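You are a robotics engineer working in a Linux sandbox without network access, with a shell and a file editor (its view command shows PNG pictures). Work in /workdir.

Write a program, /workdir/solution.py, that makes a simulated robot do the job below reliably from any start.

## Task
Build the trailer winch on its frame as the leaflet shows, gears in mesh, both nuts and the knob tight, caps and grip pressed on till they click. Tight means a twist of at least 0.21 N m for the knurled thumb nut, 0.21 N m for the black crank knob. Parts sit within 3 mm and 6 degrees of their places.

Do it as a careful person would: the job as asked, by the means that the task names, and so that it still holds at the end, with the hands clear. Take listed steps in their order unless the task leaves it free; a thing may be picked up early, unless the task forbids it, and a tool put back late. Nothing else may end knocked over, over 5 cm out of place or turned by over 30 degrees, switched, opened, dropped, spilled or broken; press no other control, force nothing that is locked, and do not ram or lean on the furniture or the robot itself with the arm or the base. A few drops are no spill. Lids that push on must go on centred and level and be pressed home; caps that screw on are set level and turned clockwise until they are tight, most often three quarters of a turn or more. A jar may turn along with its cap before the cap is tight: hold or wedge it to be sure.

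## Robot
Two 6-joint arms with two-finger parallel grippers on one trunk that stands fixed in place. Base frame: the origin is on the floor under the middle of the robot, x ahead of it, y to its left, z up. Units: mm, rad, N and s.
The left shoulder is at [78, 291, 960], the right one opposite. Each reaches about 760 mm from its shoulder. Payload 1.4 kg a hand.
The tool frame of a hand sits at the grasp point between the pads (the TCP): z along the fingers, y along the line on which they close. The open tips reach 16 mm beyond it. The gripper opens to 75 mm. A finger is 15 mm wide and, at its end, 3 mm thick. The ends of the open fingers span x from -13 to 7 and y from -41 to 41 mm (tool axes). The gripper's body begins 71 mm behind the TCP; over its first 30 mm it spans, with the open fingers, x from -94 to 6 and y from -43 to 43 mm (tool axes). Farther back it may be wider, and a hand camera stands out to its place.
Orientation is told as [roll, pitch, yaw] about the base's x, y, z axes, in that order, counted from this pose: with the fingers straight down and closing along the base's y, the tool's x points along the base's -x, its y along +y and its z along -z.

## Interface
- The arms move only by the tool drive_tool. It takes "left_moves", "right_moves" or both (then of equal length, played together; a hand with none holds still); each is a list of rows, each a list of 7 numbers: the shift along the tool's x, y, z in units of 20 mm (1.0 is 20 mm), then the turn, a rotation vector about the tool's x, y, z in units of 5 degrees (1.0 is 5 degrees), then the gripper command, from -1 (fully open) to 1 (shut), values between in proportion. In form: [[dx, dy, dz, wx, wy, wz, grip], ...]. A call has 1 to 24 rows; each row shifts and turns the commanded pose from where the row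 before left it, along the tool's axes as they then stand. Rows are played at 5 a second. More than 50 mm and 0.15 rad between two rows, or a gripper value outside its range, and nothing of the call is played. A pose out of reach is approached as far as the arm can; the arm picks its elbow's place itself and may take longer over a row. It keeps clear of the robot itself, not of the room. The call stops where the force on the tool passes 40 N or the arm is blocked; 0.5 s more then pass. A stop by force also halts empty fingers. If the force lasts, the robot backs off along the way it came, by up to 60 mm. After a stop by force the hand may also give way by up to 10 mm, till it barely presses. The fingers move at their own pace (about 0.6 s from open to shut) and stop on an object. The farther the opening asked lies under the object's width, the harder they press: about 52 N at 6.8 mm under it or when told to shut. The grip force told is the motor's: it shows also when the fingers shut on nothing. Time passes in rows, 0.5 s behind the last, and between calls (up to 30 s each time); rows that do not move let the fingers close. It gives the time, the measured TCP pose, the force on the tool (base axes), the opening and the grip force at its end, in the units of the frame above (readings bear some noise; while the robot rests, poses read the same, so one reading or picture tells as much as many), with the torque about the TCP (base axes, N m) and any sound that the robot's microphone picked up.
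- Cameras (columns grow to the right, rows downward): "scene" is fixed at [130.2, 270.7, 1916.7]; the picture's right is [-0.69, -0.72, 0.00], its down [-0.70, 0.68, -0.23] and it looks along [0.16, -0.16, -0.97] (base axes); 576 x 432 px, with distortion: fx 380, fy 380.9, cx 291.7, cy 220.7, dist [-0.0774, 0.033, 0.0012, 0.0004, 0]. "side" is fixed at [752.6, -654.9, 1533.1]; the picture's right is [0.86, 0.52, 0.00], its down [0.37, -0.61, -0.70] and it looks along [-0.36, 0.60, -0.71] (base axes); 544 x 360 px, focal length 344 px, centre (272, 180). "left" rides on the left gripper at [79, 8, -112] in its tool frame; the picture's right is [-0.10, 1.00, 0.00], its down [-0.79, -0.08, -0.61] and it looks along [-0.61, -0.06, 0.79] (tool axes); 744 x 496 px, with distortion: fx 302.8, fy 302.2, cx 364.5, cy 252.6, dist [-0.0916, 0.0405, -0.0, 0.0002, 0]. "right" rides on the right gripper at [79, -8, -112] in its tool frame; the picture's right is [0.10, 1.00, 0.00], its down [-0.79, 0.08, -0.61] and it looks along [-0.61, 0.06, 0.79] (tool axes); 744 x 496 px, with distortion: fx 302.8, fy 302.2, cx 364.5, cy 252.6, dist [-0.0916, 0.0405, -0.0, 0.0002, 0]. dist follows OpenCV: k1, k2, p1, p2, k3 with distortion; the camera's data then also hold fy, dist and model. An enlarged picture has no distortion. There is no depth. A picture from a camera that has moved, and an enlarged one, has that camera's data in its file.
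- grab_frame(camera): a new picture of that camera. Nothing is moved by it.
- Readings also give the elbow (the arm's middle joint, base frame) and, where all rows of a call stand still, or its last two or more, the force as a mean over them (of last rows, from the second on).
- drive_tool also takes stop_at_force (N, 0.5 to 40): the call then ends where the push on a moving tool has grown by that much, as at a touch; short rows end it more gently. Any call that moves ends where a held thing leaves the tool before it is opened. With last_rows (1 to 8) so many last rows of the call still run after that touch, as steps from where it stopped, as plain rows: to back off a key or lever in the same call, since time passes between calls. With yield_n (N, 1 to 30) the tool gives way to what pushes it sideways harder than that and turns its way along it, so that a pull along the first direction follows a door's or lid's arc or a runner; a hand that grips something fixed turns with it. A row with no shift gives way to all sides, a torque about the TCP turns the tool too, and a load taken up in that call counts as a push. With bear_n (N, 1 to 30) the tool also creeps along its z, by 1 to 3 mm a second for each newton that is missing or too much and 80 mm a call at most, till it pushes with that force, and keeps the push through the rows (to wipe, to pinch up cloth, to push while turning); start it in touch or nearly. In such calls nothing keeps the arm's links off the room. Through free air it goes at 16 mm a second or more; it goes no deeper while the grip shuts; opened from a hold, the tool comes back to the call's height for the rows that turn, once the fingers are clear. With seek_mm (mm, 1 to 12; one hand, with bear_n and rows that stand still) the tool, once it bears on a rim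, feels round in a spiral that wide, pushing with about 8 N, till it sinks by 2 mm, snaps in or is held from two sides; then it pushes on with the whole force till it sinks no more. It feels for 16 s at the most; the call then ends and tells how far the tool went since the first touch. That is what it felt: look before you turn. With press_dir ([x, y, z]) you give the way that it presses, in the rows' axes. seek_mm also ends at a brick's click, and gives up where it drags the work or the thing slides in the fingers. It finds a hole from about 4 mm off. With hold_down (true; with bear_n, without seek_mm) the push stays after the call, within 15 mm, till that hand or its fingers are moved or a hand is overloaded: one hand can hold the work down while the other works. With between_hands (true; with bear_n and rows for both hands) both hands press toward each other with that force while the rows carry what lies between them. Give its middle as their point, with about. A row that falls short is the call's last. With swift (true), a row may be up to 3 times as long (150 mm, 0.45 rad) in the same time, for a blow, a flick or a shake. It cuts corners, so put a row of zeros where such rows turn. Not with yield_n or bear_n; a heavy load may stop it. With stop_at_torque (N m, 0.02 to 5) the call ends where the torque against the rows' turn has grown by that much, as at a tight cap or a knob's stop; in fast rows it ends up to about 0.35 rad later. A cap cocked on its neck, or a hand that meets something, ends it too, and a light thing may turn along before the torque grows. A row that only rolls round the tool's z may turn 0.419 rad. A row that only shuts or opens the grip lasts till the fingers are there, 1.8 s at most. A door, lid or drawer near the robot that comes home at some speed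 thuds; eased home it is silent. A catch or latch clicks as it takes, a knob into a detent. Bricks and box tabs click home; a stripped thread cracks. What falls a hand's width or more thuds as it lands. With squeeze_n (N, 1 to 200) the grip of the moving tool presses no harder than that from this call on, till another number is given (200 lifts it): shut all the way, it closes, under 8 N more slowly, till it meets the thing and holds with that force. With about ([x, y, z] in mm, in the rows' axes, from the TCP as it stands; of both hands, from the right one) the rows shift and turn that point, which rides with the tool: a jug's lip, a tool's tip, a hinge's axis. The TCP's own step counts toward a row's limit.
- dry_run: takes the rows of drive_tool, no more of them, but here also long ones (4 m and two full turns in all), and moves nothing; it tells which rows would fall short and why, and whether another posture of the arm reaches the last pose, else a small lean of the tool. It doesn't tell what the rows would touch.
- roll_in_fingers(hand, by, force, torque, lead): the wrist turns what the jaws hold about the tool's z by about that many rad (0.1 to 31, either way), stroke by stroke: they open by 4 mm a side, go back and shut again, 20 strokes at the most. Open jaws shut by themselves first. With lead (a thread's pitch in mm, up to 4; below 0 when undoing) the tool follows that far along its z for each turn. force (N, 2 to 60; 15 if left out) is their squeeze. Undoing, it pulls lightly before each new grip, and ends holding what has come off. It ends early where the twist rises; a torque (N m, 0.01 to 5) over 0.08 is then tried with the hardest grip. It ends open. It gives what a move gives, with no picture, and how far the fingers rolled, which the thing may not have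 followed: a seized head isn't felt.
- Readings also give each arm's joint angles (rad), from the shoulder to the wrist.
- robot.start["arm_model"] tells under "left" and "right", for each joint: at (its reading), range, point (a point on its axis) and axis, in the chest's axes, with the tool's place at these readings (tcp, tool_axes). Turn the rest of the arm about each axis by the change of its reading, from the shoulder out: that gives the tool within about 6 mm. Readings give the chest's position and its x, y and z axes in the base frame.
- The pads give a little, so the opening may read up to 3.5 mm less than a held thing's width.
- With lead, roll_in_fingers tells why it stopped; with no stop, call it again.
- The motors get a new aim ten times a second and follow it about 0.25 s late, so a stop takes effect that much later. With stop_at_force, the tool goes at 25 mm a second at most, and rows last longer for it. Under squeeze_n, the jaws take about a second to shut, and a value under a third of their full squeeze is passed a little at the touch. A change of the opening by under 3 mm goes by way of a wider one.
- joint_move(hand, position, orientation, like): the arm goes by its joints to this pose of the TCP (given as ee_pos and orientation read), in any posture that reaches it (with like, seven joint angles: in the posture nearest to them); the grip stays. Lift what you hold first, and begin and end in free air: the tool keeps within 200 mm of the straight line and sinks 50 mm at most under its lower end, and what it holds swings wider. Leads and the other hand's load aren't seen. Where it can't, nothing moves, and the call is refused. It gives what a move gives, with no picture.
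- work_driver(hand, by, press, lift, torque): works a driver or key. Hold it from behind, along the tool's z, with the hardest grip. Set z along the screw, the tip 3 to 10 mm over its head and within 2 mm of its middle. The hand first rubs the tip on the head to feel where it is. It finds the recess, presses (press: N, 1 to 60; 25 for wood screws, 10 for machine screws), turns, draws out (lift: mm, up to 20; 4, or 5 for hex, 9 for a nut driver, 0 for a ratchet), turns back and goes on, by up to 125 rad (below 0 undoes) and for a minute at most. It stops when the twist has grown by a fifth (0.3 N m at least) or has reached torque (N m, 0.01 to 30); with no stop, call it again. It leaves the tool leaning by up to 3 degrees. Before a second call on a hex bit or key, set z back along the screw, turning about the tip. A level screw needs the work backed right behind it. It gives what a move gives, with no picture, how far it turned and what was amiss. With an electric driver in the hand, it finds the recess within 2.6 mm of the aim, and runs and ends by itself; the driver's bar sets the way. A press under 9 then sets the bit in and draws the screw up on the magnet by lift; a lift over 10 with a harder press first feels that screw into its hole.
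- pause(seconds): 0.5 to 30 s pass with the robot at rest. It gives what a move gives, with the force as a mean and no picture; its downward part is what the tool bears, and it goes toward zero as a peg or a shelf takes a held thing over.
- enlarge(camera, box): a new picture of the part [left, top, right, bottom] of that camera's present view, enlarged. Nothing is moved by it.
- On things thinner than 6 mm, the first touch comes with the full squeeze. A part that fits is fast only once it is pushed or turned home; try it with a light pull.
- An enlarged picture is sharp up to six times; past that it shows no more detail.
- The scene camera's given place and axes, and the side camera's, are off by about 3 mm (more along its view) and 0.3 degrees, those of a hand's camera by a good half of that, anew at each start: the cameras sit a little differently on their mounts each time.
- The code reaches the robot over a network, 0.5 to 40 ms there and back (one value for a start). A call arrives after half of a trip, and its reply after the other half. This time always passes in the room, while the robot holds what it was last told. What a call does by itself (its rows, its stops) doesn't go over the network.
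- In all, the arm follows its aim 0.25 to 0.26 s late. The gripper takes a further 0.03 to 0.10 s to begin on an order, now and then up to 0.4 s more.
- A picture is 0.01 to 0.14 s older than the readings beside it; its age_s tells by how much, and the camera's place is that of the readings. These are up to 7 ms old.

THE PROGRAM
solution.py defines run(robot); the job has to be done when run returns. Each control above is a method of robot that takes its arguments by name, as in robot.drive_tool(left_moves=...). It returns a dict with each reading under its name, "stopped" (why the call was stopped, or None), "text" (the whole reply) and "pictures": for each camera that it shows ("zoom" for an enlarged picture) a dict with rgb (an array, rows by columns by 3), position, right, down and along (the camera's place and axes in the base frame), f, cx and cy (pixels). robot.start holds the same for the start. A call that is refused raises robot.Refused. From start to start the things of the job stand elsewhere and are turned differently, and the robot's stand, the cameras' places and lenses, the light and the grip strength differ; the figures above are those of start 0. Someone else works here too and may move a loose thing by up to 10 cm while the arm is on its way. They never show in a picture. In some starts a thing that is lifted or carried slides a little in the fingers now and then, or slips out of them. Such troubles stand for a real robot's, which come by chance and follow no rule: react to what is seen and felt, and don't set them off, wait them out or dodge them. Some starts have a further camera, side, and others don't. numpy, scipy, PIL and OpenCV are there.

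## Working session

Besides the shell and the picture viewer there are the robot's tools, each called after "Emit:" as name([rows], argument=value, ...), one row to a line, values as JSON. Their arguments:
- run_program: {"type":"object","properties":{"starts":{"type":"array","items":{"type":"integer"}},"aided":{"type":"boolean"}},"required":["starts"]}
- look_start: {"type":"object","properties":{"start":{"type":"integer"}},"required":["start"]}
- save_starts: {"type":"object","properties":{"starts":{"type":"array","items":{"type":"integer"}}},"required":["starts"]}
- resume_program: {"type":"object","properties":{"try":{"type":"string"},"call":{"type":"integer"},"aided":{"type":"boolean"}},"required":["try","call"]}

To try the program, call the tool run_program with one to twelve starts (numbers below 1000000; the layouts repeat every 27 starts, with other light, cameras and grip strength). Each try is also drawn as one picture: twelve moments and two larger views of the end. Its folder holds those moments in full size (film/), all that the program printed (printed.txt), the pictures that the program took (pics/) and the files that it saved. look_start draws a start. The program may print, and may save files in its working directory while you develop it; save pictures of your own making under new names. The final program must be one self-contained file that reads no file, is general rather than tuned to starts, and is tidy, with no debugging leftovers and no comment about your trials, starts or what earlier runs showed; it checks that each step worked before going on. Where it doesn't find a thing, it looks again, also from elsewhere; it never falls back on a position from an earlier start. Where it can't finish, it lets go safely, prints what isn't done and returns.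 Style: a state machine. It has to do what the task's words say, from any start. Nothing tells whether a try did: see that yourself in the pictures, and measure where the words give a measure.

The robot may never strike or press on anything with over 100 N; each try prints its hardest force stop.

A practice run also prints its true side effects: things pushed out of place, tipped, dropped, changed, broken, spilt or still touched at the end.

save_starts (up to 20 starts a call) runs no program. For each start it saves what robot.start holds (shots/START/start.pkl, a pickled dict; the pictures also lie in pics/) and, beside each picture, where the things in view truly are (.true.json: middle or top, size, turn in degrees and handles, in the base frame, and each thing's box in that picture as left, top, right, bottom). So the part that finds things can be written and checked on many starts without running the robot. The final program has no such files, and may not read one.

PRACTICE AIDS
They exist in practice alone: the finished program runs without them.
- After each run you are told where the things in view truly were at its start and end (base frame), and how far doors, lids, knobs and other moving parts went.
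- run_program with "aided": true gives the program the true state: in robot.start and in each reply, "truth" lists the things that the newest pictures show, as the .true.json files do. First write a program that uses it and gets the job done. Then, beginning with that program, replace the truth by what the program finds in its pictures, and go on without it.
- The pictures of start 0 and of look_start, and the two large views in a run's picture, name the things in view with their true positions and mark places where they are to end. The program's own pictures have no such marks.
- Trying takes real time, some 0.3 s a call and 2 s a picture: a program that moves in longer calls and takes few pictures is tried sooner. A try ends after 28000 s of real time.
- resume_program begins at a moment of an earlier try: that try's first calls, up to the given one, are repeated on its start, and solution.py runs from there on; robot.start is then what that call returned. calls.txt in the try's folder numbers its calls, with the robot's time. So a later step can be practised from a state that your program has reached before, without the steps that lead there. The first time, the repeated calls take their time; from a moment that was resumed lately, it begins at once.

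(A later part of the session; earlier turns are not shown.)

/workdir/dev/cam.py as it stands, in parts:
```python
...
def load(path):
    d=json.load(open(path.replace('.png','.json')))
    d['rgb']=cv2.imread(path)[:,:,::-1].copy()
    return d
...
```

View /workdir/view/a.png

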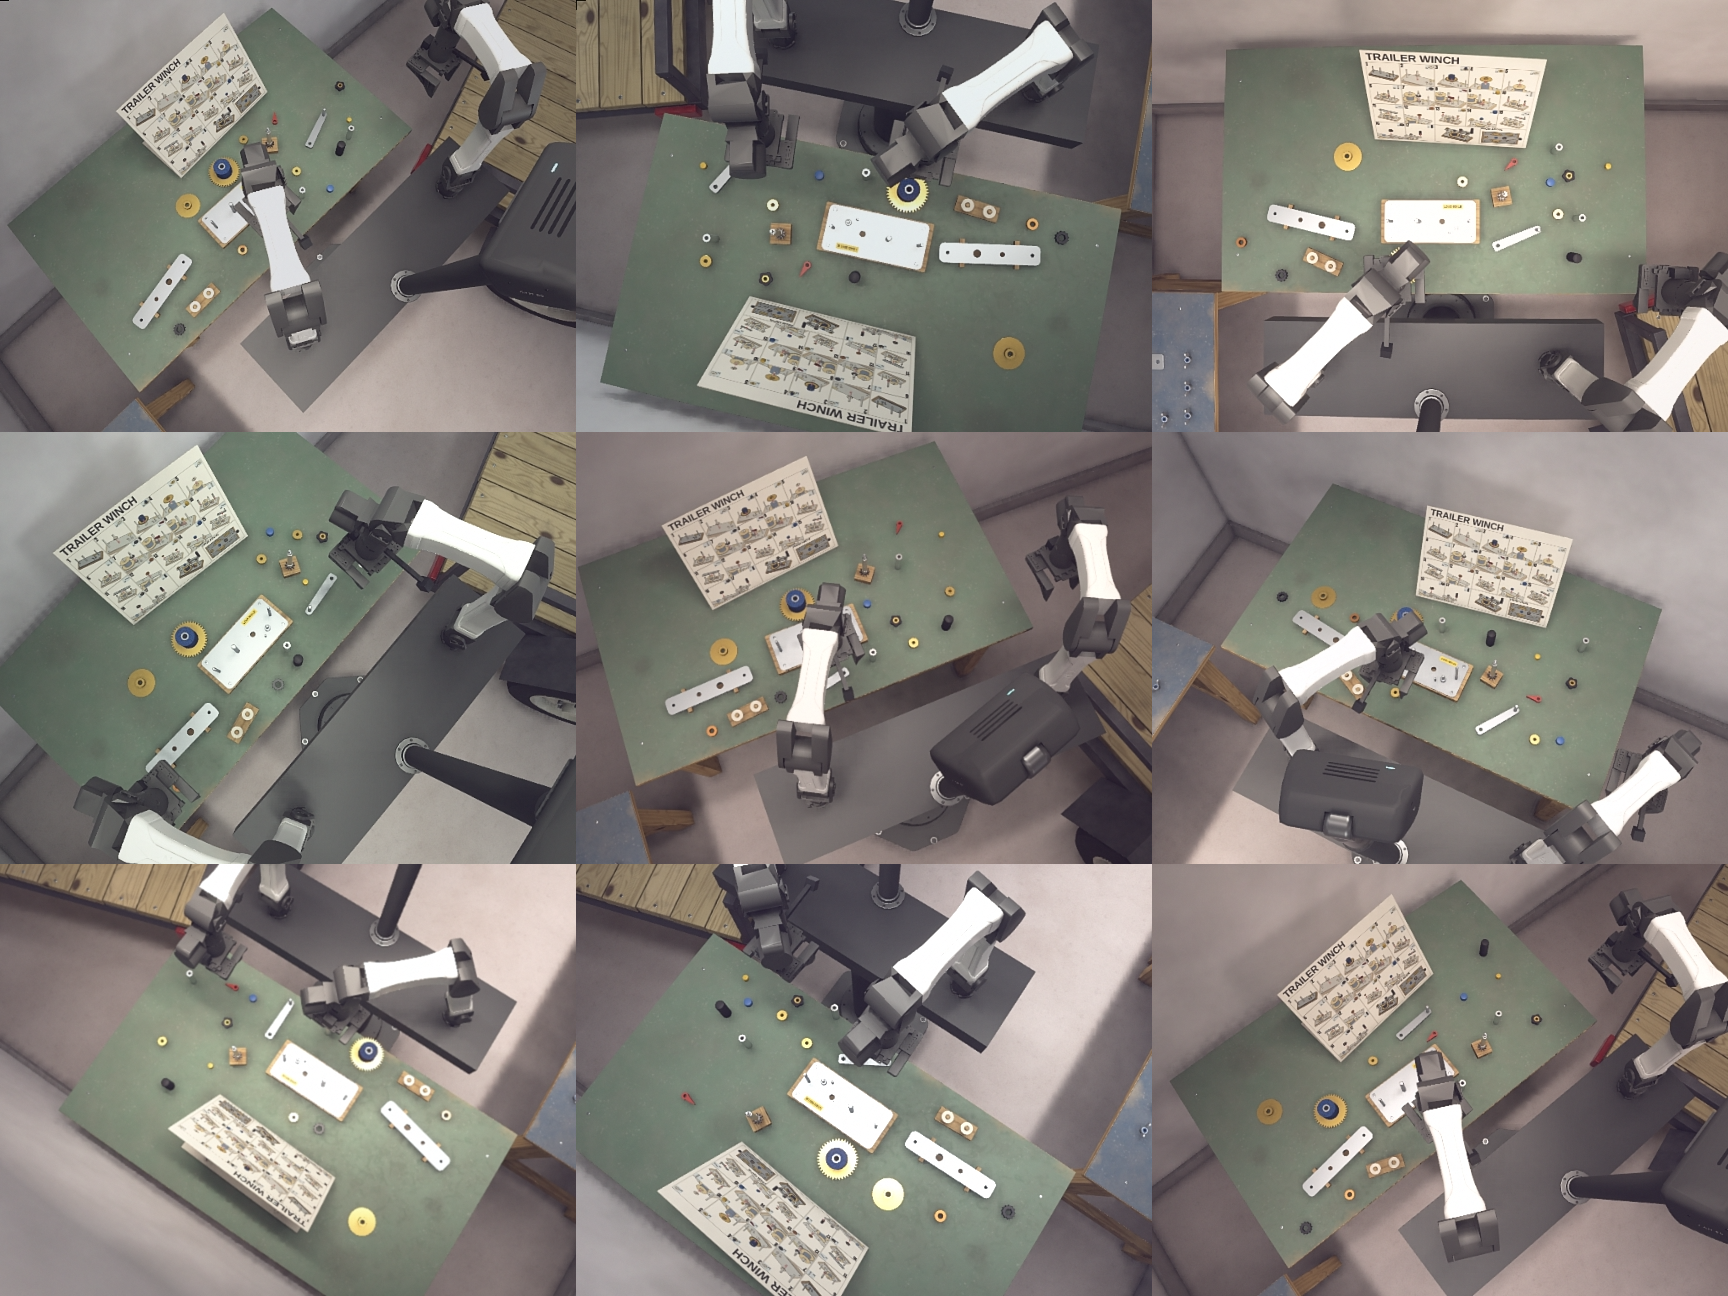

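```bash
cd /workdir; cat > dev/kin.py <<'E'
import numpy as np
from scipy.spatial.transform import Rotation
DOWN = np.diag([-1.0, 1.0, -1.0])
def rot(v): return Rotation.from_rotvec(v).as_matrix()
def rotvec(R): return Rotation.from_matrix(R).as_rotvec()
def rx(a): c,s=np.cos(a),np.sin(a); return np.array([[1,0,0],[0,c,-s],[0,s,c]])
def ry(a): c,s=np.cos(a),np.sin(a); return np.array([[c,0,s],[0,1,0],[-s,0,c]])
def rz(a): c,s=np.cos(a),np.sin(a); return np.array([[c,-s,0],[s,c,0],[0,0,1]])
def from_rpy(o): return rz(o[2])@ry(o[1])@rx(o[0])@DOWN
def aim(yaw,tilt): return rz(yaw)@ry(-tilt)@DOWN
SIDE={'left':1,'right':-1}
def canon(hand,q):
    s=SIDE[hand]
    return np.array([-s*q[0],q[1],q[3],q[4],s*(q[5]-np.pi/2),-s*q[6]])
L=[20.,264.,252.24,0.24017,74.,166.3,44.]
def fk(hand,a,L=L,frames=False):
    p=np.array([60.,300.*SIDE[hand],960.]); R=rz(a[0]); P=[p];A=[R[:,2]]
    p=p+R[:,0]*L[0]; P.append(p);A.append(R[:,1]); R=R@ry(a[1])
    p=p+R[:,2]*L[1]; P.append(p);A.append(R[:,1]); R=R@ry(a[2])
    p=p+(R@ry(-L[3]))[:,2]*L[2]; P.append(p);A.append(R[:,1]); R=R@ry(a[3])
    p=p+R[:,2]*L[4]; P.append(p);A.append(-R[:,0]); R=R@rx(-a[4])
    P.append(p);A.append(R[:,2]); R=R@rz(a[5])
    p=p+R[:,2]*L[5]+R[:,0]*L[6]
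    if frames: return p,R,np.array(P),np.array(A)
    return p,R
def ik(hand,p,R):
    w=p-R[:,2]*L[5]-R[:,0]*L[6]-np.array([60.,300.*SIDE[hand],960.])
    a0=np.arctan2(w[1],w[0]); M=rz(-a0)@R
    pitch=np.arctan2(M[0,2],M[2,2])%(2*np.pi); a4=np.arcsin(M[1,2])
    N=rx(a4)@ry(-pitch)@M; a5=np.arctan2(N[1,0],N[0,0])
    r=np.hypot(w[0],w[1])-L[0]-L[4]*np.sin(pitch); h=w[2]-L[4]*np.cos(pitch)
    c=(r*r+h*h-L[1]**2-L[2]**2)/(2*L[1]*L[2])
    if abs(c)>1: return None
    e=np.arccos(c); a1=np.arctan2(r,h)-np.arctan2(L[2]*np.sin(e),L[1]+L[2]*np.cos(e))
    a2=e+L[3]
    return np.array([a0,a1,a2,pitch-a1-a2,a4,a5])
E
cat > solution.py <<'E'
import sys,time,pickle,os
sys.path.insert(0,'/workdir/dev')
from kin import *
np.set_printoptions(precision=2,suppress=True,linewidth=200)
def run(robot):
    t0=time.time(); print(os.getcwd(),t0)
    log=[]
    def d(rows,**k):
        t=time.time()
        r=robot.drive_tool(left_moves=rows,**k); log.append((rows,r))
        print(np.sum(rows,0)[:6]*[20,20,20,5,5,5],r['time_s'],r['left_ee_pos'],r['left_orientation'],r['left_contact_force'],r['left_joint angles'],round(time.time()-t,2))
        return r
    print(robot.start['left_ee_pos'],robot.start['left_orientation'])
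    for i in range(3): d([[0,0,0,0,0,0,-1]])
    d([[-1,0,0.5,0,0,0,-1]]*4)
    for i in range(3): d([[0,0,0,0,0,0,-1]])
    for ax in range(3):
        for sg in (1,-1):
            for i in range(8):
                row=[0,0,0,0,0,0,-1]; row[ax]=sg*0.05; d([row])
    for i in range(3):
        d([[0,1,0,0,0,0,-1]]*4); d([[0,-1,0,0,0,0,-1]]*4)
    for i in range(3):
        d([[1,0,0,0,0,0,-1]]*3); d([[-1,0,0,0,0,0,-1]]*3)
    d([[0,0,0,0,0,0,-1]]*24)
    print(robot.dry_run(left_moves=[[-20,0,0,0,0,0,-1]])['text'])
    print(robot.dry_run(left_moves=[[0,0,0,0,0,0,-1]])['text'])
    for c in ('left','scene'):
        t=time.time(); robot.grab_frame(camera=c); print(time.time()-t)
        t=time.time(); robot.enlarge(camera=c,box=[100,100,300,250]); print(time.time()-t)
    pickle.dump(log,open('log.pkl','wb'))
    print(time.time()-t0)
E
python3 - <<'E'
import sys; sys.path.insert(0,'dev')
from kin import *
import pickle,json
np.set_printoptions(precision=3,suppress=True,linewidth=200)
for s in range(4):
    d=pickle.load(open(f'shots/{s}/start.pkl','rb'))
    for h in SIDE:
        m=d['arm_model'][h]
        a=canon(h,m['at']); p,R=fk(h,a)
        print(p-np.array(m['tcp'])-[0,0,960], rotvec(R@np.array(m['tool_axes'])), ik(h,p,R)-a, p-d[h+'_ee_pos'],d['chest position'])
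for s in range(27):
    T=json.load(open(f'shots/{s}/pics/000_scene.true.json'))['things']
    print(s,[(t['name'].split()[-1],int(min(np.hypot(t['centre'][0]-60,t['centre'][1]-y) for y in (300,-300)))) for t in T if min(np.hypot(t['centre'][0]-60,t['centre'][1]-y) for y in (300,-300))>620])
E
```

```text
[-0.008 -0.019 -0.023] [ 0.  0. -0.] [-0.  0. -0.  0. -0. -0.] [-0.108 -0.019  0.077] [-0.1, -0.1, 960.1]
[-0.029 -0.017  0.012] [-0.  0. -0.] [ 0.  0. -0.  0. -0.  0.] [0.071 0.183 0.212] [-0.1, -0.1, 960.1]
[ 0.048 -0.003 -0.017] [-0. -0. -0.] [ 0. -0.  0.  0. -0.  0.] [-0.052  0.197 -0.117] [0.1, 0.0, 959.8]
[ 0.044  0.044 -0.027] [ 0. -0.  0.] [-0.  0. -0.  0. -0. -0.] [ 0.044  0.044 -0.227] [0.1, 0.0, 959.8]
[-0.001  0.007 -0.003] [ 0. -0.  0.] [-0.  0. -0.  0. -0.  0.] [-0.001  0.007 -0.003] [-0.0, -0.0, 960.1]
[ 0.043  0.021 -0.065] [-0. -0. -0.] [-0. -0.  0. -0.  0. -0.] [ 0.243  0.021 -0.065] [-0.0, -0.0, 960.1]
[-0.033 -0.03   0.048] [ 0. -0. -0.] [-0. -0.  0. -0.  0. -0.] [0.167 0.27  0.048] [0.1, -0.1, 960.0]
[-0.021 -0.012 -0.001] [ 0. -0.  0.] [ 0. -0. -0.  0. -0. -0.] [-0.021 -0.012 -0.001] [0.1, -0.1, 960.0]
0 [('nut', 647)]
1 [('cheek', 627)]
2 []
3 []
4 [('pawl', 660)]
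5 [('tube', 664)]
6 [('cheek', 636)]
7 [('pawl', 649)]
8 [('cheek', 670), ('crank', 626)]
9 [('nut', 697), ('knob', 636)]
10 []
11 []
12 [('cheek', 628), ('ring', 682), ('nut', 655)]
13 [('cheek', 637)]
14 [('cheek', 631), ('ring', 693), ('tube', 620)]
15 [('cheek', 640), ('shaft', 632)]
16 [('tube', 649)]
17 []
18 [('crank', 749), ('nut', 636), ('knob', 708)]
19 [('bush', 698), ('nut', 683)]
20 []
21 []
22 []
23 [('pawl', 648), ('tube', 650), ('tube', 650), ('bush', 637), ('crank', 631)]
24 [('cheek', 657), ('shaft', 659)]
25 [('cheek', 682), ('tube', 672)]
26 [('cheek', 620), ('shaft', 663), ('pawl', 653), ('cap', 664)]
```

Emit:
run_program(starts=[0,1,2,3], aided=true)

```text
start 0: the program ran to its end; ended at 60 s after 74 calls; force stops 0; side effects: none; picture: runs/006_start0/film.png
truly, at the start (base frame, mm): nylon thrust washer middle [337.0, 473.0, 760.0], turned -88.0 degrees; nylon thrust washer middle [338.0, 417.0, 760.0], turned -88.0 degrees; geared strap drum middle [599.0, 124.0, 765.0], turned -6.0 degrees; drum cheek middle [596.0, 285.0, 746.0], turned -173.0 degrees; pinion shaft middle [559.0, -45.0, 809.0], turned -128.0 degrees; ratchet ring middle [322.0, 553.0, 745.0], turned -22.0 degrees; red pawl middle [623.0, -127.0, 745.0], turned 139.0 degrees; spacer tube middle [362.0, 1.0, 775.0], turned -31.0 degrees; spacer tube middle [401.0, -257.0, 775.0], turned 161.0 degrees; upper side plate middle [442.0, 514.0, 756.0], turned -78.0 degrees; bronze bush middle [365.0, 255.0, 746.0], turned 122.0 degrees; winch crank middle [493.0, -198.0, 765.0], turned -69.0 degrees; knurled thumb nut middle [433.0, -45.0, 747.0], turned -30.0 degrees; knurled thumb nut middle [636.0, 4.0, 747.0], turned 112.0 degrees; black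 crank knob middle [553.0, -373.0, 748.0], turned 40.0 degrees; yellow pawl cap middle [442.0, -303.0, 746.0], turned -103.0 degrees
truly, at the end (base frame, mm): nylon thrust washer middle [337.0, 473.0, 760.0], turned -88.0 degrees; nylon thrust washer middle [338.0, 417.0, 760.0], turned -88.0 degrees; geared strap drum middle [599.0, 124.0, 765.0], turned -6.0 degrees; drum cheek middle [596.0, 285.0, 746.0], turned -173.0 degrees; pinion shaft middle [559.0, -45.0, 809.0], turned -128.0 degrees; ratchet ring middle [322.0, 553.0, 745.0], turned -22.0 degrees; red pawl middle [623.0, -127.0, 745.0], turned 139.0 degrees; spacer tube middle [362.0, 1.0, 775.0], turned -31.0 degrees; spacer tube middle [401.0, -257.0, 775.0], turned 161.0 degrees; upper side plate middle [442.0, 514.0, 756.0], turned -78.0 degrees; bronze bush middle [365.0, 255.0, 746.0], turned 122.0 degrees; winch crank middle [493.0, -198.0, 765.0], turned -69.0 degrees; knurled thumb nut middle [433.0, -45.0, 747.0], turned -30.0 degrees; knurled thumb nut middle [636.0, 4.0, 747.0], turned 112.0 degrees; black crank knob middle [553.0, -373.0, 748.0], turned 40.0 degrees; yellow pawl cap middle [442.0, -303.0, 746.0], turned -103.0 degrees
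-0.3, -0.4] [0.394, 0.466, 0.0, 1.311, 1.349, 1.559, 0.389] 0.51
[ 0.  0. -1.  0.  0.  0.] 39.2 [379.5, 146.1, 964.9] [-0.017, -0.01, -0.005] [-0.3, 0.1, -0.6] [0.396, 0.466, 0.0, 1.306, 1.353, 1.559, 0.391] 1.08
[ 0.  0. -1.  0.  0.  0.] 39.9 [380.0, 146.0, 964.8] [-0.019, -0.012, -0.005] [-1.5, 1.3, -1.0] [0.396, 0.468, 0.0, 1.306, 1.351, 1.559, 0.389] 0.47
[ 0 80  0  0  0  0] 41.2 [379.3, 223.9, 960.6] [-0.007, 0.014, 0.0] [2.8, -1.3, 1.0] [0.202, 0.396, 0.0, 1.428, 1.33, 1.562, 0.202] 0.84
[  0 -80   0   0   0   0] 42.6 [380.3, 145.7, 966.0] [-0.019, -0.015, -0.007] [-2.8, 1.2, -1.4] [0.396, 0.466, 0.0, 1.302, 1.353, 1.559, 0.389] 0.93
[ 0 80  0  0  0  0] 43.9 [378.9, 224.4, 960.9] [-0.007, 0.014, -0.001] [3.4, 0.0, 0.8] [0.201, 0.394, 0.0, 1.429, 1.33, 1.562, 0.201] 0.79
[  0 -80   0   0   0   0] 45.2 [379.9, 146.5, 966.4] [-0.019, -0.016, -0.007] [-4.0, 1.6, -1.8] [0.394, 0.463, 0.0, 1.304, 1.353, 1.559, 0.389] 1.44
[ 0 80  0  0  0  0] 46.5 [379.6, 224.2, 960.7] [-0.007, 0.014, -0.002] [4.4, -2.0, 0.9] [0.202, 0.396, 0.0, 1.428, 1.33, 1.562, 0.201] 0.94
[  0 -80   0   0   0   0] 47.8 [381.6, 146.2, 965.7] [-0.021, -0.018, -0.005] [-4.1, 2.0, -1.9] [0.394, 0.468, 0.0, 1.299, 1.351, 1.559, 0.387] 0.89
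[60  0  0  0  0  0] 48.9 [319.9, 146.2, 963.9] [-0.01, 0.012, -0.007] [3.6, -0.6, 0.9] [0.463, 0.269, 0.0, 1.583, 1.295, 1.557, 0.456] 0.8
[-60   0   0   0   0   0] 50.1 [378.6, 143.5, 966.0] [-0.021, -0.015, -0.002] [-3.2, 0.4, -2.1] [0.401, 0.463, 0.0, 1.307, 1.351, 1.559, 0.401] 1.38
[60  0  0  0  0  0] 51.2 [319.9, 146.4, 963.2] [-0.009, 0.012, -0.005] [3.4, -0.7, 1.4] [0.463, 0.269, 0.0, 1.587, 1.292, 1.557, 0.456] 0.69
[-60   0   0   0   0   0] 52.3 [379.2, 143.4, 966.3] [-0.021, -0.017, -0.002] [-4.0, 0.9, -2.1] [0.401, 0.464, 0.0, 1.304, 1.351, 1.559, 0.4] 0.69
[60  0  0  0  0  0] 53.4 [320.1, 146.7, 963.8] [-0.011, 0.01, -0.007] [2.2, 0.3, 1.4] [0.461, 0.269, 0.0, 1.587, 1.292, 1.557, 0.454] 0.65
[-60   0   0   0   0   0] 54.5 [379.4, 142.8, 965.8] [-0.021, -0.016, 0.0] [-2.9, 1.1, -1.4] [0.403, 0.464, 0.0, 1.304, 1.351, 1.559, 0.401] 0.67
[0 0 0 0 0 0] 59.8 [380.0, 142.6, 966.1] [-0.023, -0.019, 0.0] [-2.1, -0.5, -1.4] [0.403, 0.464, 0.0, 1.302, 1.349, 1.559, 0.401] 2.97
left hand would fall short: row 1 (row 1: joint 4 at its end (1 is at the shoulder); short by 340.0 mm and 0.0 rad; no clear posture reaches the last pose from here)
every row is in reach
1.02846360206604
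0.9771156311035156
0.8214893341064453
0.6072890758514404
49.7903265953064

start 1: the program ran to its end; ended at 61 s after 74 calls; force stops 0; side effects: none; picture: runs/006_start1/film.png
truly, at the start (base frame, mm): nylon thrust washer middle [352.0, 271.0, 760.0], turned -95.0 degrees; nylon thrust washer middle [347.0, 215.0, 760.0], turned -95.0 degrees; geared strap drum middle [343.0, 65.0, 765.0], turned -62.0 degrees; drum cheek middle [681.0, 391.0, 746.0], turned 65.0 degrees; pinion shaft middle [511.0, -220.0, 809.0], turned -80.0 degrees; ratchet ring middle [375.0, 466.0, 745.0], turned 110.0 degrees; red pawl middle [585.0, -145.0, 745.0], turned 159.0 degrees; spacer tube middle [328.0, -44.0, 775.0], turned -157.0 degrees; spacer tube middle [558.0, -380.0, 775.0], turned -124.0 degrees; upper side plate middle [453.0, 294.0, 756.0], turned -80.0 degrees; bronze bush middle [358.0, 385.0, 746.0], turned -43.0 degrees; winch crank middle [381.0, -380.0, 765.0], turned 151.0 degrees; knurled thumb nut middle [446.0, -255.0, 747.0], turned 63.0 degrees; knurled thumb nut middle [616.0, -388.0, 747.0], turned -17.0 degrees; black crank knob middle [626.0, -233.0, 748.0], turned 72.0 degrees; yellow pawl cap middle [385.0, -451.0, 746.0], turned -26.0 degrees
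truly, at the end (base frame, mm): nylon thrust washer middle [352.0, 271.0, 760.0], turned -95.0 degrees; nylon thrust washer middle [347.0, 215.0, 760.0], turned -95.0 degrees; geared strap drum middle [343.0, 65.0, 765.0], turned -62.0 degrees; drum cheek middle [681.0, 391.0, 746.0], turned 65.0 degrees; pinion shaft middle [511.0, -220.0, 809.0], turned -80.0 degrees; ratchet ring middle [375.0, 466.0, 745.0], turned 110.0 degrees; red pawl middle [585.0, -145.0, 745.0], turned 159.0 degrees; spacer tube middle [328.0, -44.0, 775.0], turned -157.0 degrees; spacer tube middle [558.0, -380.0, 775.0], turned -124.0 degrees; upper side plate middle [453.0, 294.0, 756.0], turned -80.0 degrees; bronze bush middle [358.0, 385.0, 746.0], turned -43.0 degrees; winch crank middle [381.0, -380.0, 765.0], turned 151.0 degrees; knurled thumb nut middle [446.0, -255.0, 747.0], turned 63.0 degrees; knurled thumb nut middle [616.0, -388.0, 747.0], turned -17.0 degrees; black crank knob middle [626.0, -233.0, 748.0], turned 72.0 degrees; yellow pawl cap middle [385.0, -451.0, 746.0], turned -26.0 degrees
 1.4, -1.6] [0.637, 0.552, 0.0, 1.182, 1.391, 1.557, 0.63] 0.61
[ 0.  0. -1.  0.  0.  0.] 39.8 [347.2, 52.4, 964.2] [-0.023, -0.005, -0.009] [-2.0, 1.8, -1.2] [0.637, 0.552, 0.0, 1.182, 1.391, 1.557, 0.63] 0.39
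[ 0.  0. -1.  0.  0.  0.] 40.6 [347.7, 52.1, 965.3] [-0.022, -0.007, -0.007] [-1.4, 1.1, -1.0] [0.637, 0.552, 0.0, 1.178, 1.395, 1.557, 0.628] 0.48
[ 0 80  0  0  0  0] 41.9 [346.0, 129.9, 962.0] [-0.005, 0.016, -0.002] [2.7, -1.7, 1.2] [0.471, 0.394, 0.0, 1.424, 1.333, 1.559, 0.468] 0.95
[  0 -80   0   0   0   0] 43.2 [347.6, 52.5, 968.0] [-0.026, -0.012, -0.007] [-2.8, 2.7, -1.3] [0.635, 0.543, 0.0, 1.176, 1.395, 1.557, 0.628] 1.66
[ 0 80  0  0  0  0] 44.5 [346.9, 129.4, 960.4] [-0.007, 0.014, -0.003] [3.0, -0.3, 1.5] [0.471, 0.398, 0.0, 1.426, 1.326, 1.559, 0.468] 0.93
[  0 -80   0   0   0   0] 45.9 [348.2, 52.6, 967.4] [-0.026, -0.011, -0.008] [-3.9, 2.8, -2.0] [0.635, 0.548, 0.0, 1.171, 1.398, 1.557, 0.627] 0.91
[ 0 80  0  0  0  0] 47.2 [346.9, 129.9, 961.5] [-0.007, 0.014, -0.001] [3.3, -1.9, 1.4] [0.469, 0.398, 0.0, 1.422, 1.332, 1.559, 0.468] 0.98
[  0 -80   0   0   0   0] 48.5 [348.0, 51.1, 969.5] [-0.026, -0.012, -0.007] [-3.3, 2.7, -2.1] [0.639, 0.55, 0.0, 1.161, 1.405, 1.557, 0.63] 1.49
[60  0  0  0  0  0] 49.6 [288.1, 53.0, 964.3] [-0.009, 0.014, -0.007] [3.1, -1.8, 0.4] [0.731, 0.375, 0.0, 1.443, 1.328, 1.555, 0.724] 0.77
[-60   0   0   0   0   0] 50.8 [345.4, 49.4, 968.7] [-0.028, -0.012, -0.003] [-3.1, 2.3, -1.2] [0.644, 0.543, 0.0, 1.176, 1.396, 1.557, 0.641] 0.76
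[60  0  0  0  0  0] 51.9 [285.6, 52.0, 962.3] [-0.008, 0.014, -0.009] [3.2, -1.4, 0.9] [0.737, 0.37, 0.0, 1.459, 1.318, 1.555, 0.73] 0.73
[-60   0   0   0   0   0] 53.0 [346.3, 49.4, 967.7] [-0.028, -0.012, -0.003] [-3.6, 2.4, -2.3] [0.644, 0.546, 0.0, 1.173, 1.396, 1.557, 0.641] 0.9
[60  0  0  0  0  0] 54.1 [287.0, 52.0, 963.7] [-0.009, 0.012, -0.007] [2.8, -2.2, 1.7] [0.735, 0.372, 0.0, 1.449, 1.325, 1.555, 0.728] 1.31
[-60   0   0   0   0   0] 55.2 [345.2, 49.3, 968.7] [-0.026, -0.012, -0.003] [-3.6, 1.9, -2.1] [0.646, 0.545, 0.0, 1.173, 1.4, 1.557, 0.642] 0.67
[0 0 0 0 0 0] 60.6 [345.9, 49.1, 969.0] [-0.028, -0.014, -0.003] [-3.2, 1.1, -1.4] [0.646, 0.545, 0.0, 1.171, 1.398, 1.557, 0.642] 2.59
left hand would fall short: row 1 (row 1: joint 4 at its end (1 is at the shoulder); short by 355.0 mm and 0.0 rad; no clear posture reaches the last pose from here)
every row is in reach
1.1571335792541504
0.8759233951568604
0.674781322479248
0.6488163471221924
52.75461483001709

start 2: the program ran to its end; ended at 61 s after 74 calls; force stops 0; side effects: none; picture: runs/006_start2/film.png
truly, at the start (base frame, mm): nylon thrust washer middle [319.0, 336.0, 760.0], turned -114.0 degrees; nylon thrust washer middle [297.0, 285.0, 760.0], turned -114.0 degrees; geared strap drum middle [299.0, 80.0, 765.0], turned -43.0 degrees; drum cheek middle [602.0, 244.0, 746.0], turned 99.0 degrees; pinion shaft middle [488.0, -184.0, 809.0], turned -80.0 degrees; ratchet ring middle [269.0, 429.0, 745.0], turned 118.0 degrees; red pawl middle [576.0, -211.0, 745.0], turned -48.0 degrees; spacer tube middle [429.0, -391.0, 775.0], turned -121.0 degrees; spacer tube middle [615.0, -331.0, 775.0], turned 117.0 degrees; upper side plate middle [417.0, 343.0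, 756.0], turned -103.0 degrees; bronze bush middle [361.0, 545.0, 746.0], turned 120.0 degrees; winch crank middle [376.0, -228.0, 765.0], turned -68.0 degrees; knurled thumb nut middle [529.0, -78.0, 747.0], turned -178.0 degrees; knurled thumb nut middle [441.0, -340.0, 747.0], turned -167.0 degrees; black crank knob middle [546.0, -370.0, 748.0], turned 76.0 degrees; yellow pawl cap middle [573.0, -481.0, 746.0], turned -137.0 degrees
truly, at the end (base frame, mm): nylon thrust washer middle [319.0, 336.0, 760.0], turned -114.0 degrees; nylon thrust washer middle [297.0, 285.0, 760.0], turned -114.0 degrees; geared strap drum middle [299.0, 80.0, 765.0], turned -43.0 degrees; drum cheek middle [602.0, 244.0, 746.0], turned 99.0 degrees; pinion shaft middle [488.0, -184.0, 809.0], turned -80.0 degrees; ratchet ring middle [269.0, 429.0, 745.0], turned 118.0 degrees; red pawl middle [576.0, -211.0, 745.0], turned -48.0 degrees; spacer tube middle [429.0, -391.0, 775.0], turned -121.0 degrees; spacer tube middle [615.0, -331.0, 775.0], turned 117.0 degrees; upper side plate middle [417.0, 343.0, 756.0], turned -103.0 degrees; bronze bush middle [361.0, 545.0, 746.0], turned 120.0 degrees; winch crank middle [376.0, -228.0, 765.0], turned -68.0 degrees; knurled thumb nut middle [529.0, -78.0, 747.0], turned -178.0 degrees; knurled thumb nut middle [441.0, -340.0, 747.0], turned -167.0 degrees; black crank knob middle [546.0, -370.0, 748.0], turned 76.0 degrees; yellow pawl cap middle [573.0, -481.0, 746.0], turned -137.0 degrees
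0.002, 0.021, -0.01] [-2.8, 1.2, -0.9] [0.609, 0.494, 0.0, 1.288, 1.379, 1.56, 0.599] 0.52
[ 0.  0. -1.  0.  0.  0.] 39.9 [337.8, 73.9, 961.9] [0.0, 0.017, -0.011] [-1.6, 1.2, -0.8] [0.609, 0.494, 0.0, 1.281, 1.381, 1.56, 0.599] 0.63
[ 0.  0. -1.  0.  0.  0.] 40.6 [338.5, 73.2, 963.4] [-0.002, 0.016, -0.012] [-1.6, 1.7, -0.9] [0.609, 0.494, 0.0, 1.274, 1.384, 1.56, 0.599] 0.65
[ 0 80  0  0  0  0] 42.0 [336.8, 151.7, 961.2] [0.01, 0.038, -0.004] [2.5, -1.8, 1.0] [0.431, 0.353, 0.0, 1.491, 1.339, 1.564, 0.428] 1.13
[  0 -80   0   0   0   0] 43.3 [338.0, 74.4, 964.1] [-0.003, 0.012, -0.012] [-2.1, 1.9, -1.3] [0.609, 0.487, 0.0, 1.283, 1.381, 1.56, 0.595] 1.63
[ 0 80  0  0  0  0] 44.6 [337.0, 151.7, 961.7] [0.01, 0.038, -0.002] [2.0, 0.1, 0.5] [0.429, 0.351, 0.0, 1.491, 1.339, 1.564, 0.428] 0.84
[  0 -80   0   0   0   0] 45.9 [339.0, 74.1, 965.3] [-0.004, 0.012, -0.012] [-2.4, 1.8, -1.1] [0.607, 0.489, 0.0, 1.274, 1.386, 1.56, 0.595] 0.94
[ 0 80  0  0  0  0] 47.3 [337.4, 151.5, 961.8] [0.01, 0.038, -0.002] [2.5, -1.3, 0.7] [0.429, 0.354, 0.0, 1.487, 1.34, 1.564, 0.428] 0.89
[  0 -80   0   0   0   0] 48.6 [337.8, 74.9, 964.0] [-0.002, 0.014, -0.012] [-3.2, 2.6, -2.3] [0.607, 0.489, 0.0, 1.281, 1.384, 1.56, 0.595] 1.43
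[60  0  0  0  0  0] 49.7 [278.7, 75.1, 962.1] [0.014, 0.033, -0.014] [2.5, -2.4, 0.4] [0.703, 0.316, 0.0, 1.536, 1.325, 1.56, 0.691] 0.79
[-60   0   0   0   0   0] 50.8 [336.7, 71.4, 964.7] [-0.004, 0.012, -0.004] [-1.3, -0.2, 0.4] [0.616, 0.489, 0.0, 1.278, 1.384, 1.56, 0.613] 0.67
[60  0  0  0  0  0] 52.0 [279.0, 74.5, 962.7] [0.012, 0.033, -0.012] [3.0, -1.9, 1.3] [0.705, 0.318, 0.0, 1.529, 1.328, 1.56, 0.691] 0.71
[-60   0   0   0   0   0] 53.1 [336.3, 71.0, 964.0] [-0.002, 0.014, -0.002] [-2.4, 2.2, -0.7] [0.616, 0.489, 0.0, 1.279, 1.382, 1.56, 0.614] 0.65
[60  0  0  0  0  0] 54.2 [279.0, 75.4, 962.8] [0.012, 0.033, -0.012] [2.3, -0.9, 1.2] [0.703, 0.318, 0.0, 1.531, 1.328, 1.56, 0.689] 1.32
[-60   0   0   0   0   0] 55.4 [336.5, 71.7, 964.1] [-0.002, 0.014, -0.002] [-2.2, 1.5, -1.2] [0.614, 0.489, 0.0, 1.281, 1.382, 1.56, 0.613] 0.71
[0 0 0 0 0 0] 60.7 [337.0, 71.5, 964.2] [-0.004, 0.012, -0.002] [-2.4, 0.8, 0.8] [0.614, 0.489, 0.0, 1.279, 1.382, 1.56, 0.613] 2.2
left hand would fall short: row 1 (row 1: joint 4 at its end (1 is at the shoulder); short by 341.0 mm and 0.0 rad; no clear posture reaches the last pose from here)
every row is in reach
0.9070062637329102
0.9643375873565674
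0.7694606781005859
0.6266257762908936
51.772679805755615

start 3: the program ran to its end; ended at 60 s after 74 calls; force stops 0; side effects: none; picture: runs/006_start3/film.png
truly, at the start (base frame, mm): nylon thrust washer middle [324.0, 256.0, 760.0], turned -79.0 degrees; nylon thrust washer middle [335.0, 201.0, 760.0], turned -79.0 degrees; geared strap drum middle [602.0, 155.0, 765.0], turned -7.0 degrees; drum cheek middle [620.0, 336.0, 746.0], turned 115.0 degrees; pinion shaft middle [523.0, -190.0, 809.0], turned -121.0 degrees; ratchet ring middle [326.0, 85.0, 745.0], turned -18.0 degrees; red pawl middle [418.0, -336.0, 745.0], turned 147.0 degrees; spacer tube middle [373.0, -7.0, 775.0], turned 81.0 degrees; spacer tube middle [366.0, -311.0, 775.0], turned 1.0 degrees; upper side plate middle [422.0, 372.0, 756.0], turned -92.0 degrees; bronze bush middle [349.0, 470.0, 746.0], turned -128.0 degrees; winch crank middle [404.0, -188.0, 765.0], turned 97.0 degrees; knurled thumb nut middle [602.0, -154.0, 747.0], turned 162.0 degrees; knurled thumb nut middle [572.0, -279.0, 747.0], turned 117.0 degrees; black crank knob middle [512.0, -323.0, 748.0], turned -123.0 degrees; yellow pawl cap middle [461.0, -187.0, 746.0], turned -99.0 degrees
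truly, at the end (base frame, mm): nylon thrust washer middle [324.0, 256.0, 760.0], turned -79.0 degrees; nylon thrust washer middle [335.0, 201.0, 760.0], turned -79.0 degrees; geared strap drum middle [602.0, 155.0, 765.0], turned -7.0 degrees; drum cheek middle [620.0, 336.0, 746.0], turned 115.0 degrees; pinion shaft middle [523.0, -190.0, 809.0], turned -121.0 degrees; ratchet ring middle [326.0, 85.0, 745.0], turned -18.0 degrees; red pawl middle [418.0, -336.0, 745.0], turned 147.0 degrees; spacer tube middle [373.0, -7.0, 775.0], turned 81.0 degrees; spacer tube middle [366.0, -311.0, 775.0], turned 1.0 degrees; upper side plate middle [422.0, 372.0, 756.0], turned -92.0 degrees; bronze bush middle [349.0, 470.0, 746.0], turned -128.0 degrees; winch crank middle [404.0, -188.0, 765.0], turned 97.0 degrees; knurled thumb nut middle [602.0, -154.0, 747.0], turned 162.0 degrees; knurled thumb nut middle [572.0, -279.0, 747.0], turned 117.0 degrees; black crank knob middle [512.0, -323.0, 748.0], turned -123.0 degrees; yellow pawl cap middle [461.0, -187.0, 746.0], turned -99.0 degrees
[-1.0, -0.3, 0.0] [-0.328, 0.391, 0.0, 1.449, 1.318, 1.581, -0.328] 0.54
[ 0.  0. -1.  0.  0.  0.] 39.1 [364.6, 421.4, 957.8] [0.003, 0.017, 0.004] [-2.2, -0.7, -2.1] [-0.332, 0.393, 0.0, 1.445, 1.319, 1.581, -0.328] 0.52
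[ 0.  0. -1.  0.  0.  0.] 39.9 [365.8, 420.6, 958.9] [0.005, 0.015, 0.002] [-1.3, -0.1, -0.7] [-0.328, 0.391, 0.0, 1.442, 1.321, 1.581, -0.326] 0.55
[ 0 80  0  0  0  0] 41.2 [366.0, 496.3, 962.1] [0.011, 0.007, 0.007] [-3.4, -2.5, -2.5] [-0.506, 0.513, 0.0, 1.25, 1.379, 1.585, -0.499] 1.34
[  0 -80   0   0   0   0] 42.5 [366.1, 419.6, 957.6] [-0.002, 0.033, 0.0] [3.1, 0.3, -0.2] [-0.325, 0.412, 0.0, 1.422, 1.339, 1.581, -0.325] 0.77
[ 0 80  0  0  0  0] 43.8 [368.3, 497.4, 963.1] [0.013, 0.004, 0.007] [-1.3, -1.3, -0.3] [-0.506, 0.522, 0.0, 1.232, 1.386, 1.585, -0.499] 0.87
[  0 -80   0   0   0   0] 45.1 [364.7, 421.1, 957.0] [-0.002, 0.033, 0.002] [3.3, 1.8, 0.6] [-0.33, 0.407, 0.0, 1.429, 1.337, 1.581, -0.328] 0.83
[ 0 80  0  0  0  0] 46.5 [366.8, 498.3, 962.2] [0.01, 0.007, 0.007] [-5.0, -3.0, -1.8] [-0.51, 0.52, 0.0, 1.237, 1.384, 1.585, -0.503] 1.5
[  0 -80   0   0   0   0] 47.8 [364.9, 421.4, 958.7] [-0.002, 0.033, 0.002] [2.7, 1.6, 0.4] [-0.33, 0.408, 0.0, 1.421, 1.342, 1.581, -0.33] 0.83
[60  0  0  0  0  0] 49.0 [306.9, 417.5, 962.7] [0.0, 0.032, 0.006] [2.8, -0.2, 1.1] [-0.379, 0.188, 0.0, 1.695, 1.29, 1.581, -0.374] 0.65
[-60   0   0   0   0   0] 50.1 [365.1, 422.0, 962.6] [0.008, 0.006, 0.002] [-2.7, -0.7, -1.5] [-0.332, 0.38, 0.0, 1.44, 1.323, 1.581, -0.33] 0.69
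[60  0  0  0  0  0] 51.2 [308.1, 417.6, 961.1] [0.0, 0.03, 0.007] [2.5, -0.4, 0.4] [-0.379, 0.192, 0.0, 1.696, 1.283, 1.581, -0.372] 0.67
[-60   0   0   0   0   0] 52.3 [365.6, 420.6, 962.5] [0.009, 0.005, 0.002] [-4.1, -0.1, -1.9] [-0.328, 0.382, 0.0, 1.44, 1.323, 1.581, -0.326] 1.28
[60  0  0  0  0  0] 53.4 [306.7, 418.1, 962.5] [0.0, 0.03, 0.007] [3.1, 0.3, 0.3] [-0.38, 0.187, 0.0, 1.696, 1.288, 1.581, -0.375] 0.76
[-60   0   0   0   0   0] 54.5 [365.6, 421.4, 961.4] [0.009, 0.003, 0.002] [-3.8, -1.3, -1.4] [-0.33, 0.38, 0.0, 1.443, 1.318, 1.581, -0.33] 0.72
[0 0 0 0 0 0] 59.8 [366.0, 421.3, 961.6] [0.009, 0.002, 0.0] [-2.0, -0.6, -0.9] [-0.33, 0.382, 0.0, 1.443, 1.318, 1.581, -0.33] 2.42
left hand would fall short: row 1 (row 1: joint 4 at its end (1 is at the shoulder); short by 319.0 mm and 0.0 rad; no clear posture reaches the last pose from here)
every row is in reach
0.8964223861694336
0.8999590873718262
0.8787312507629395
0.6344404220581055
48.884953022003174
```

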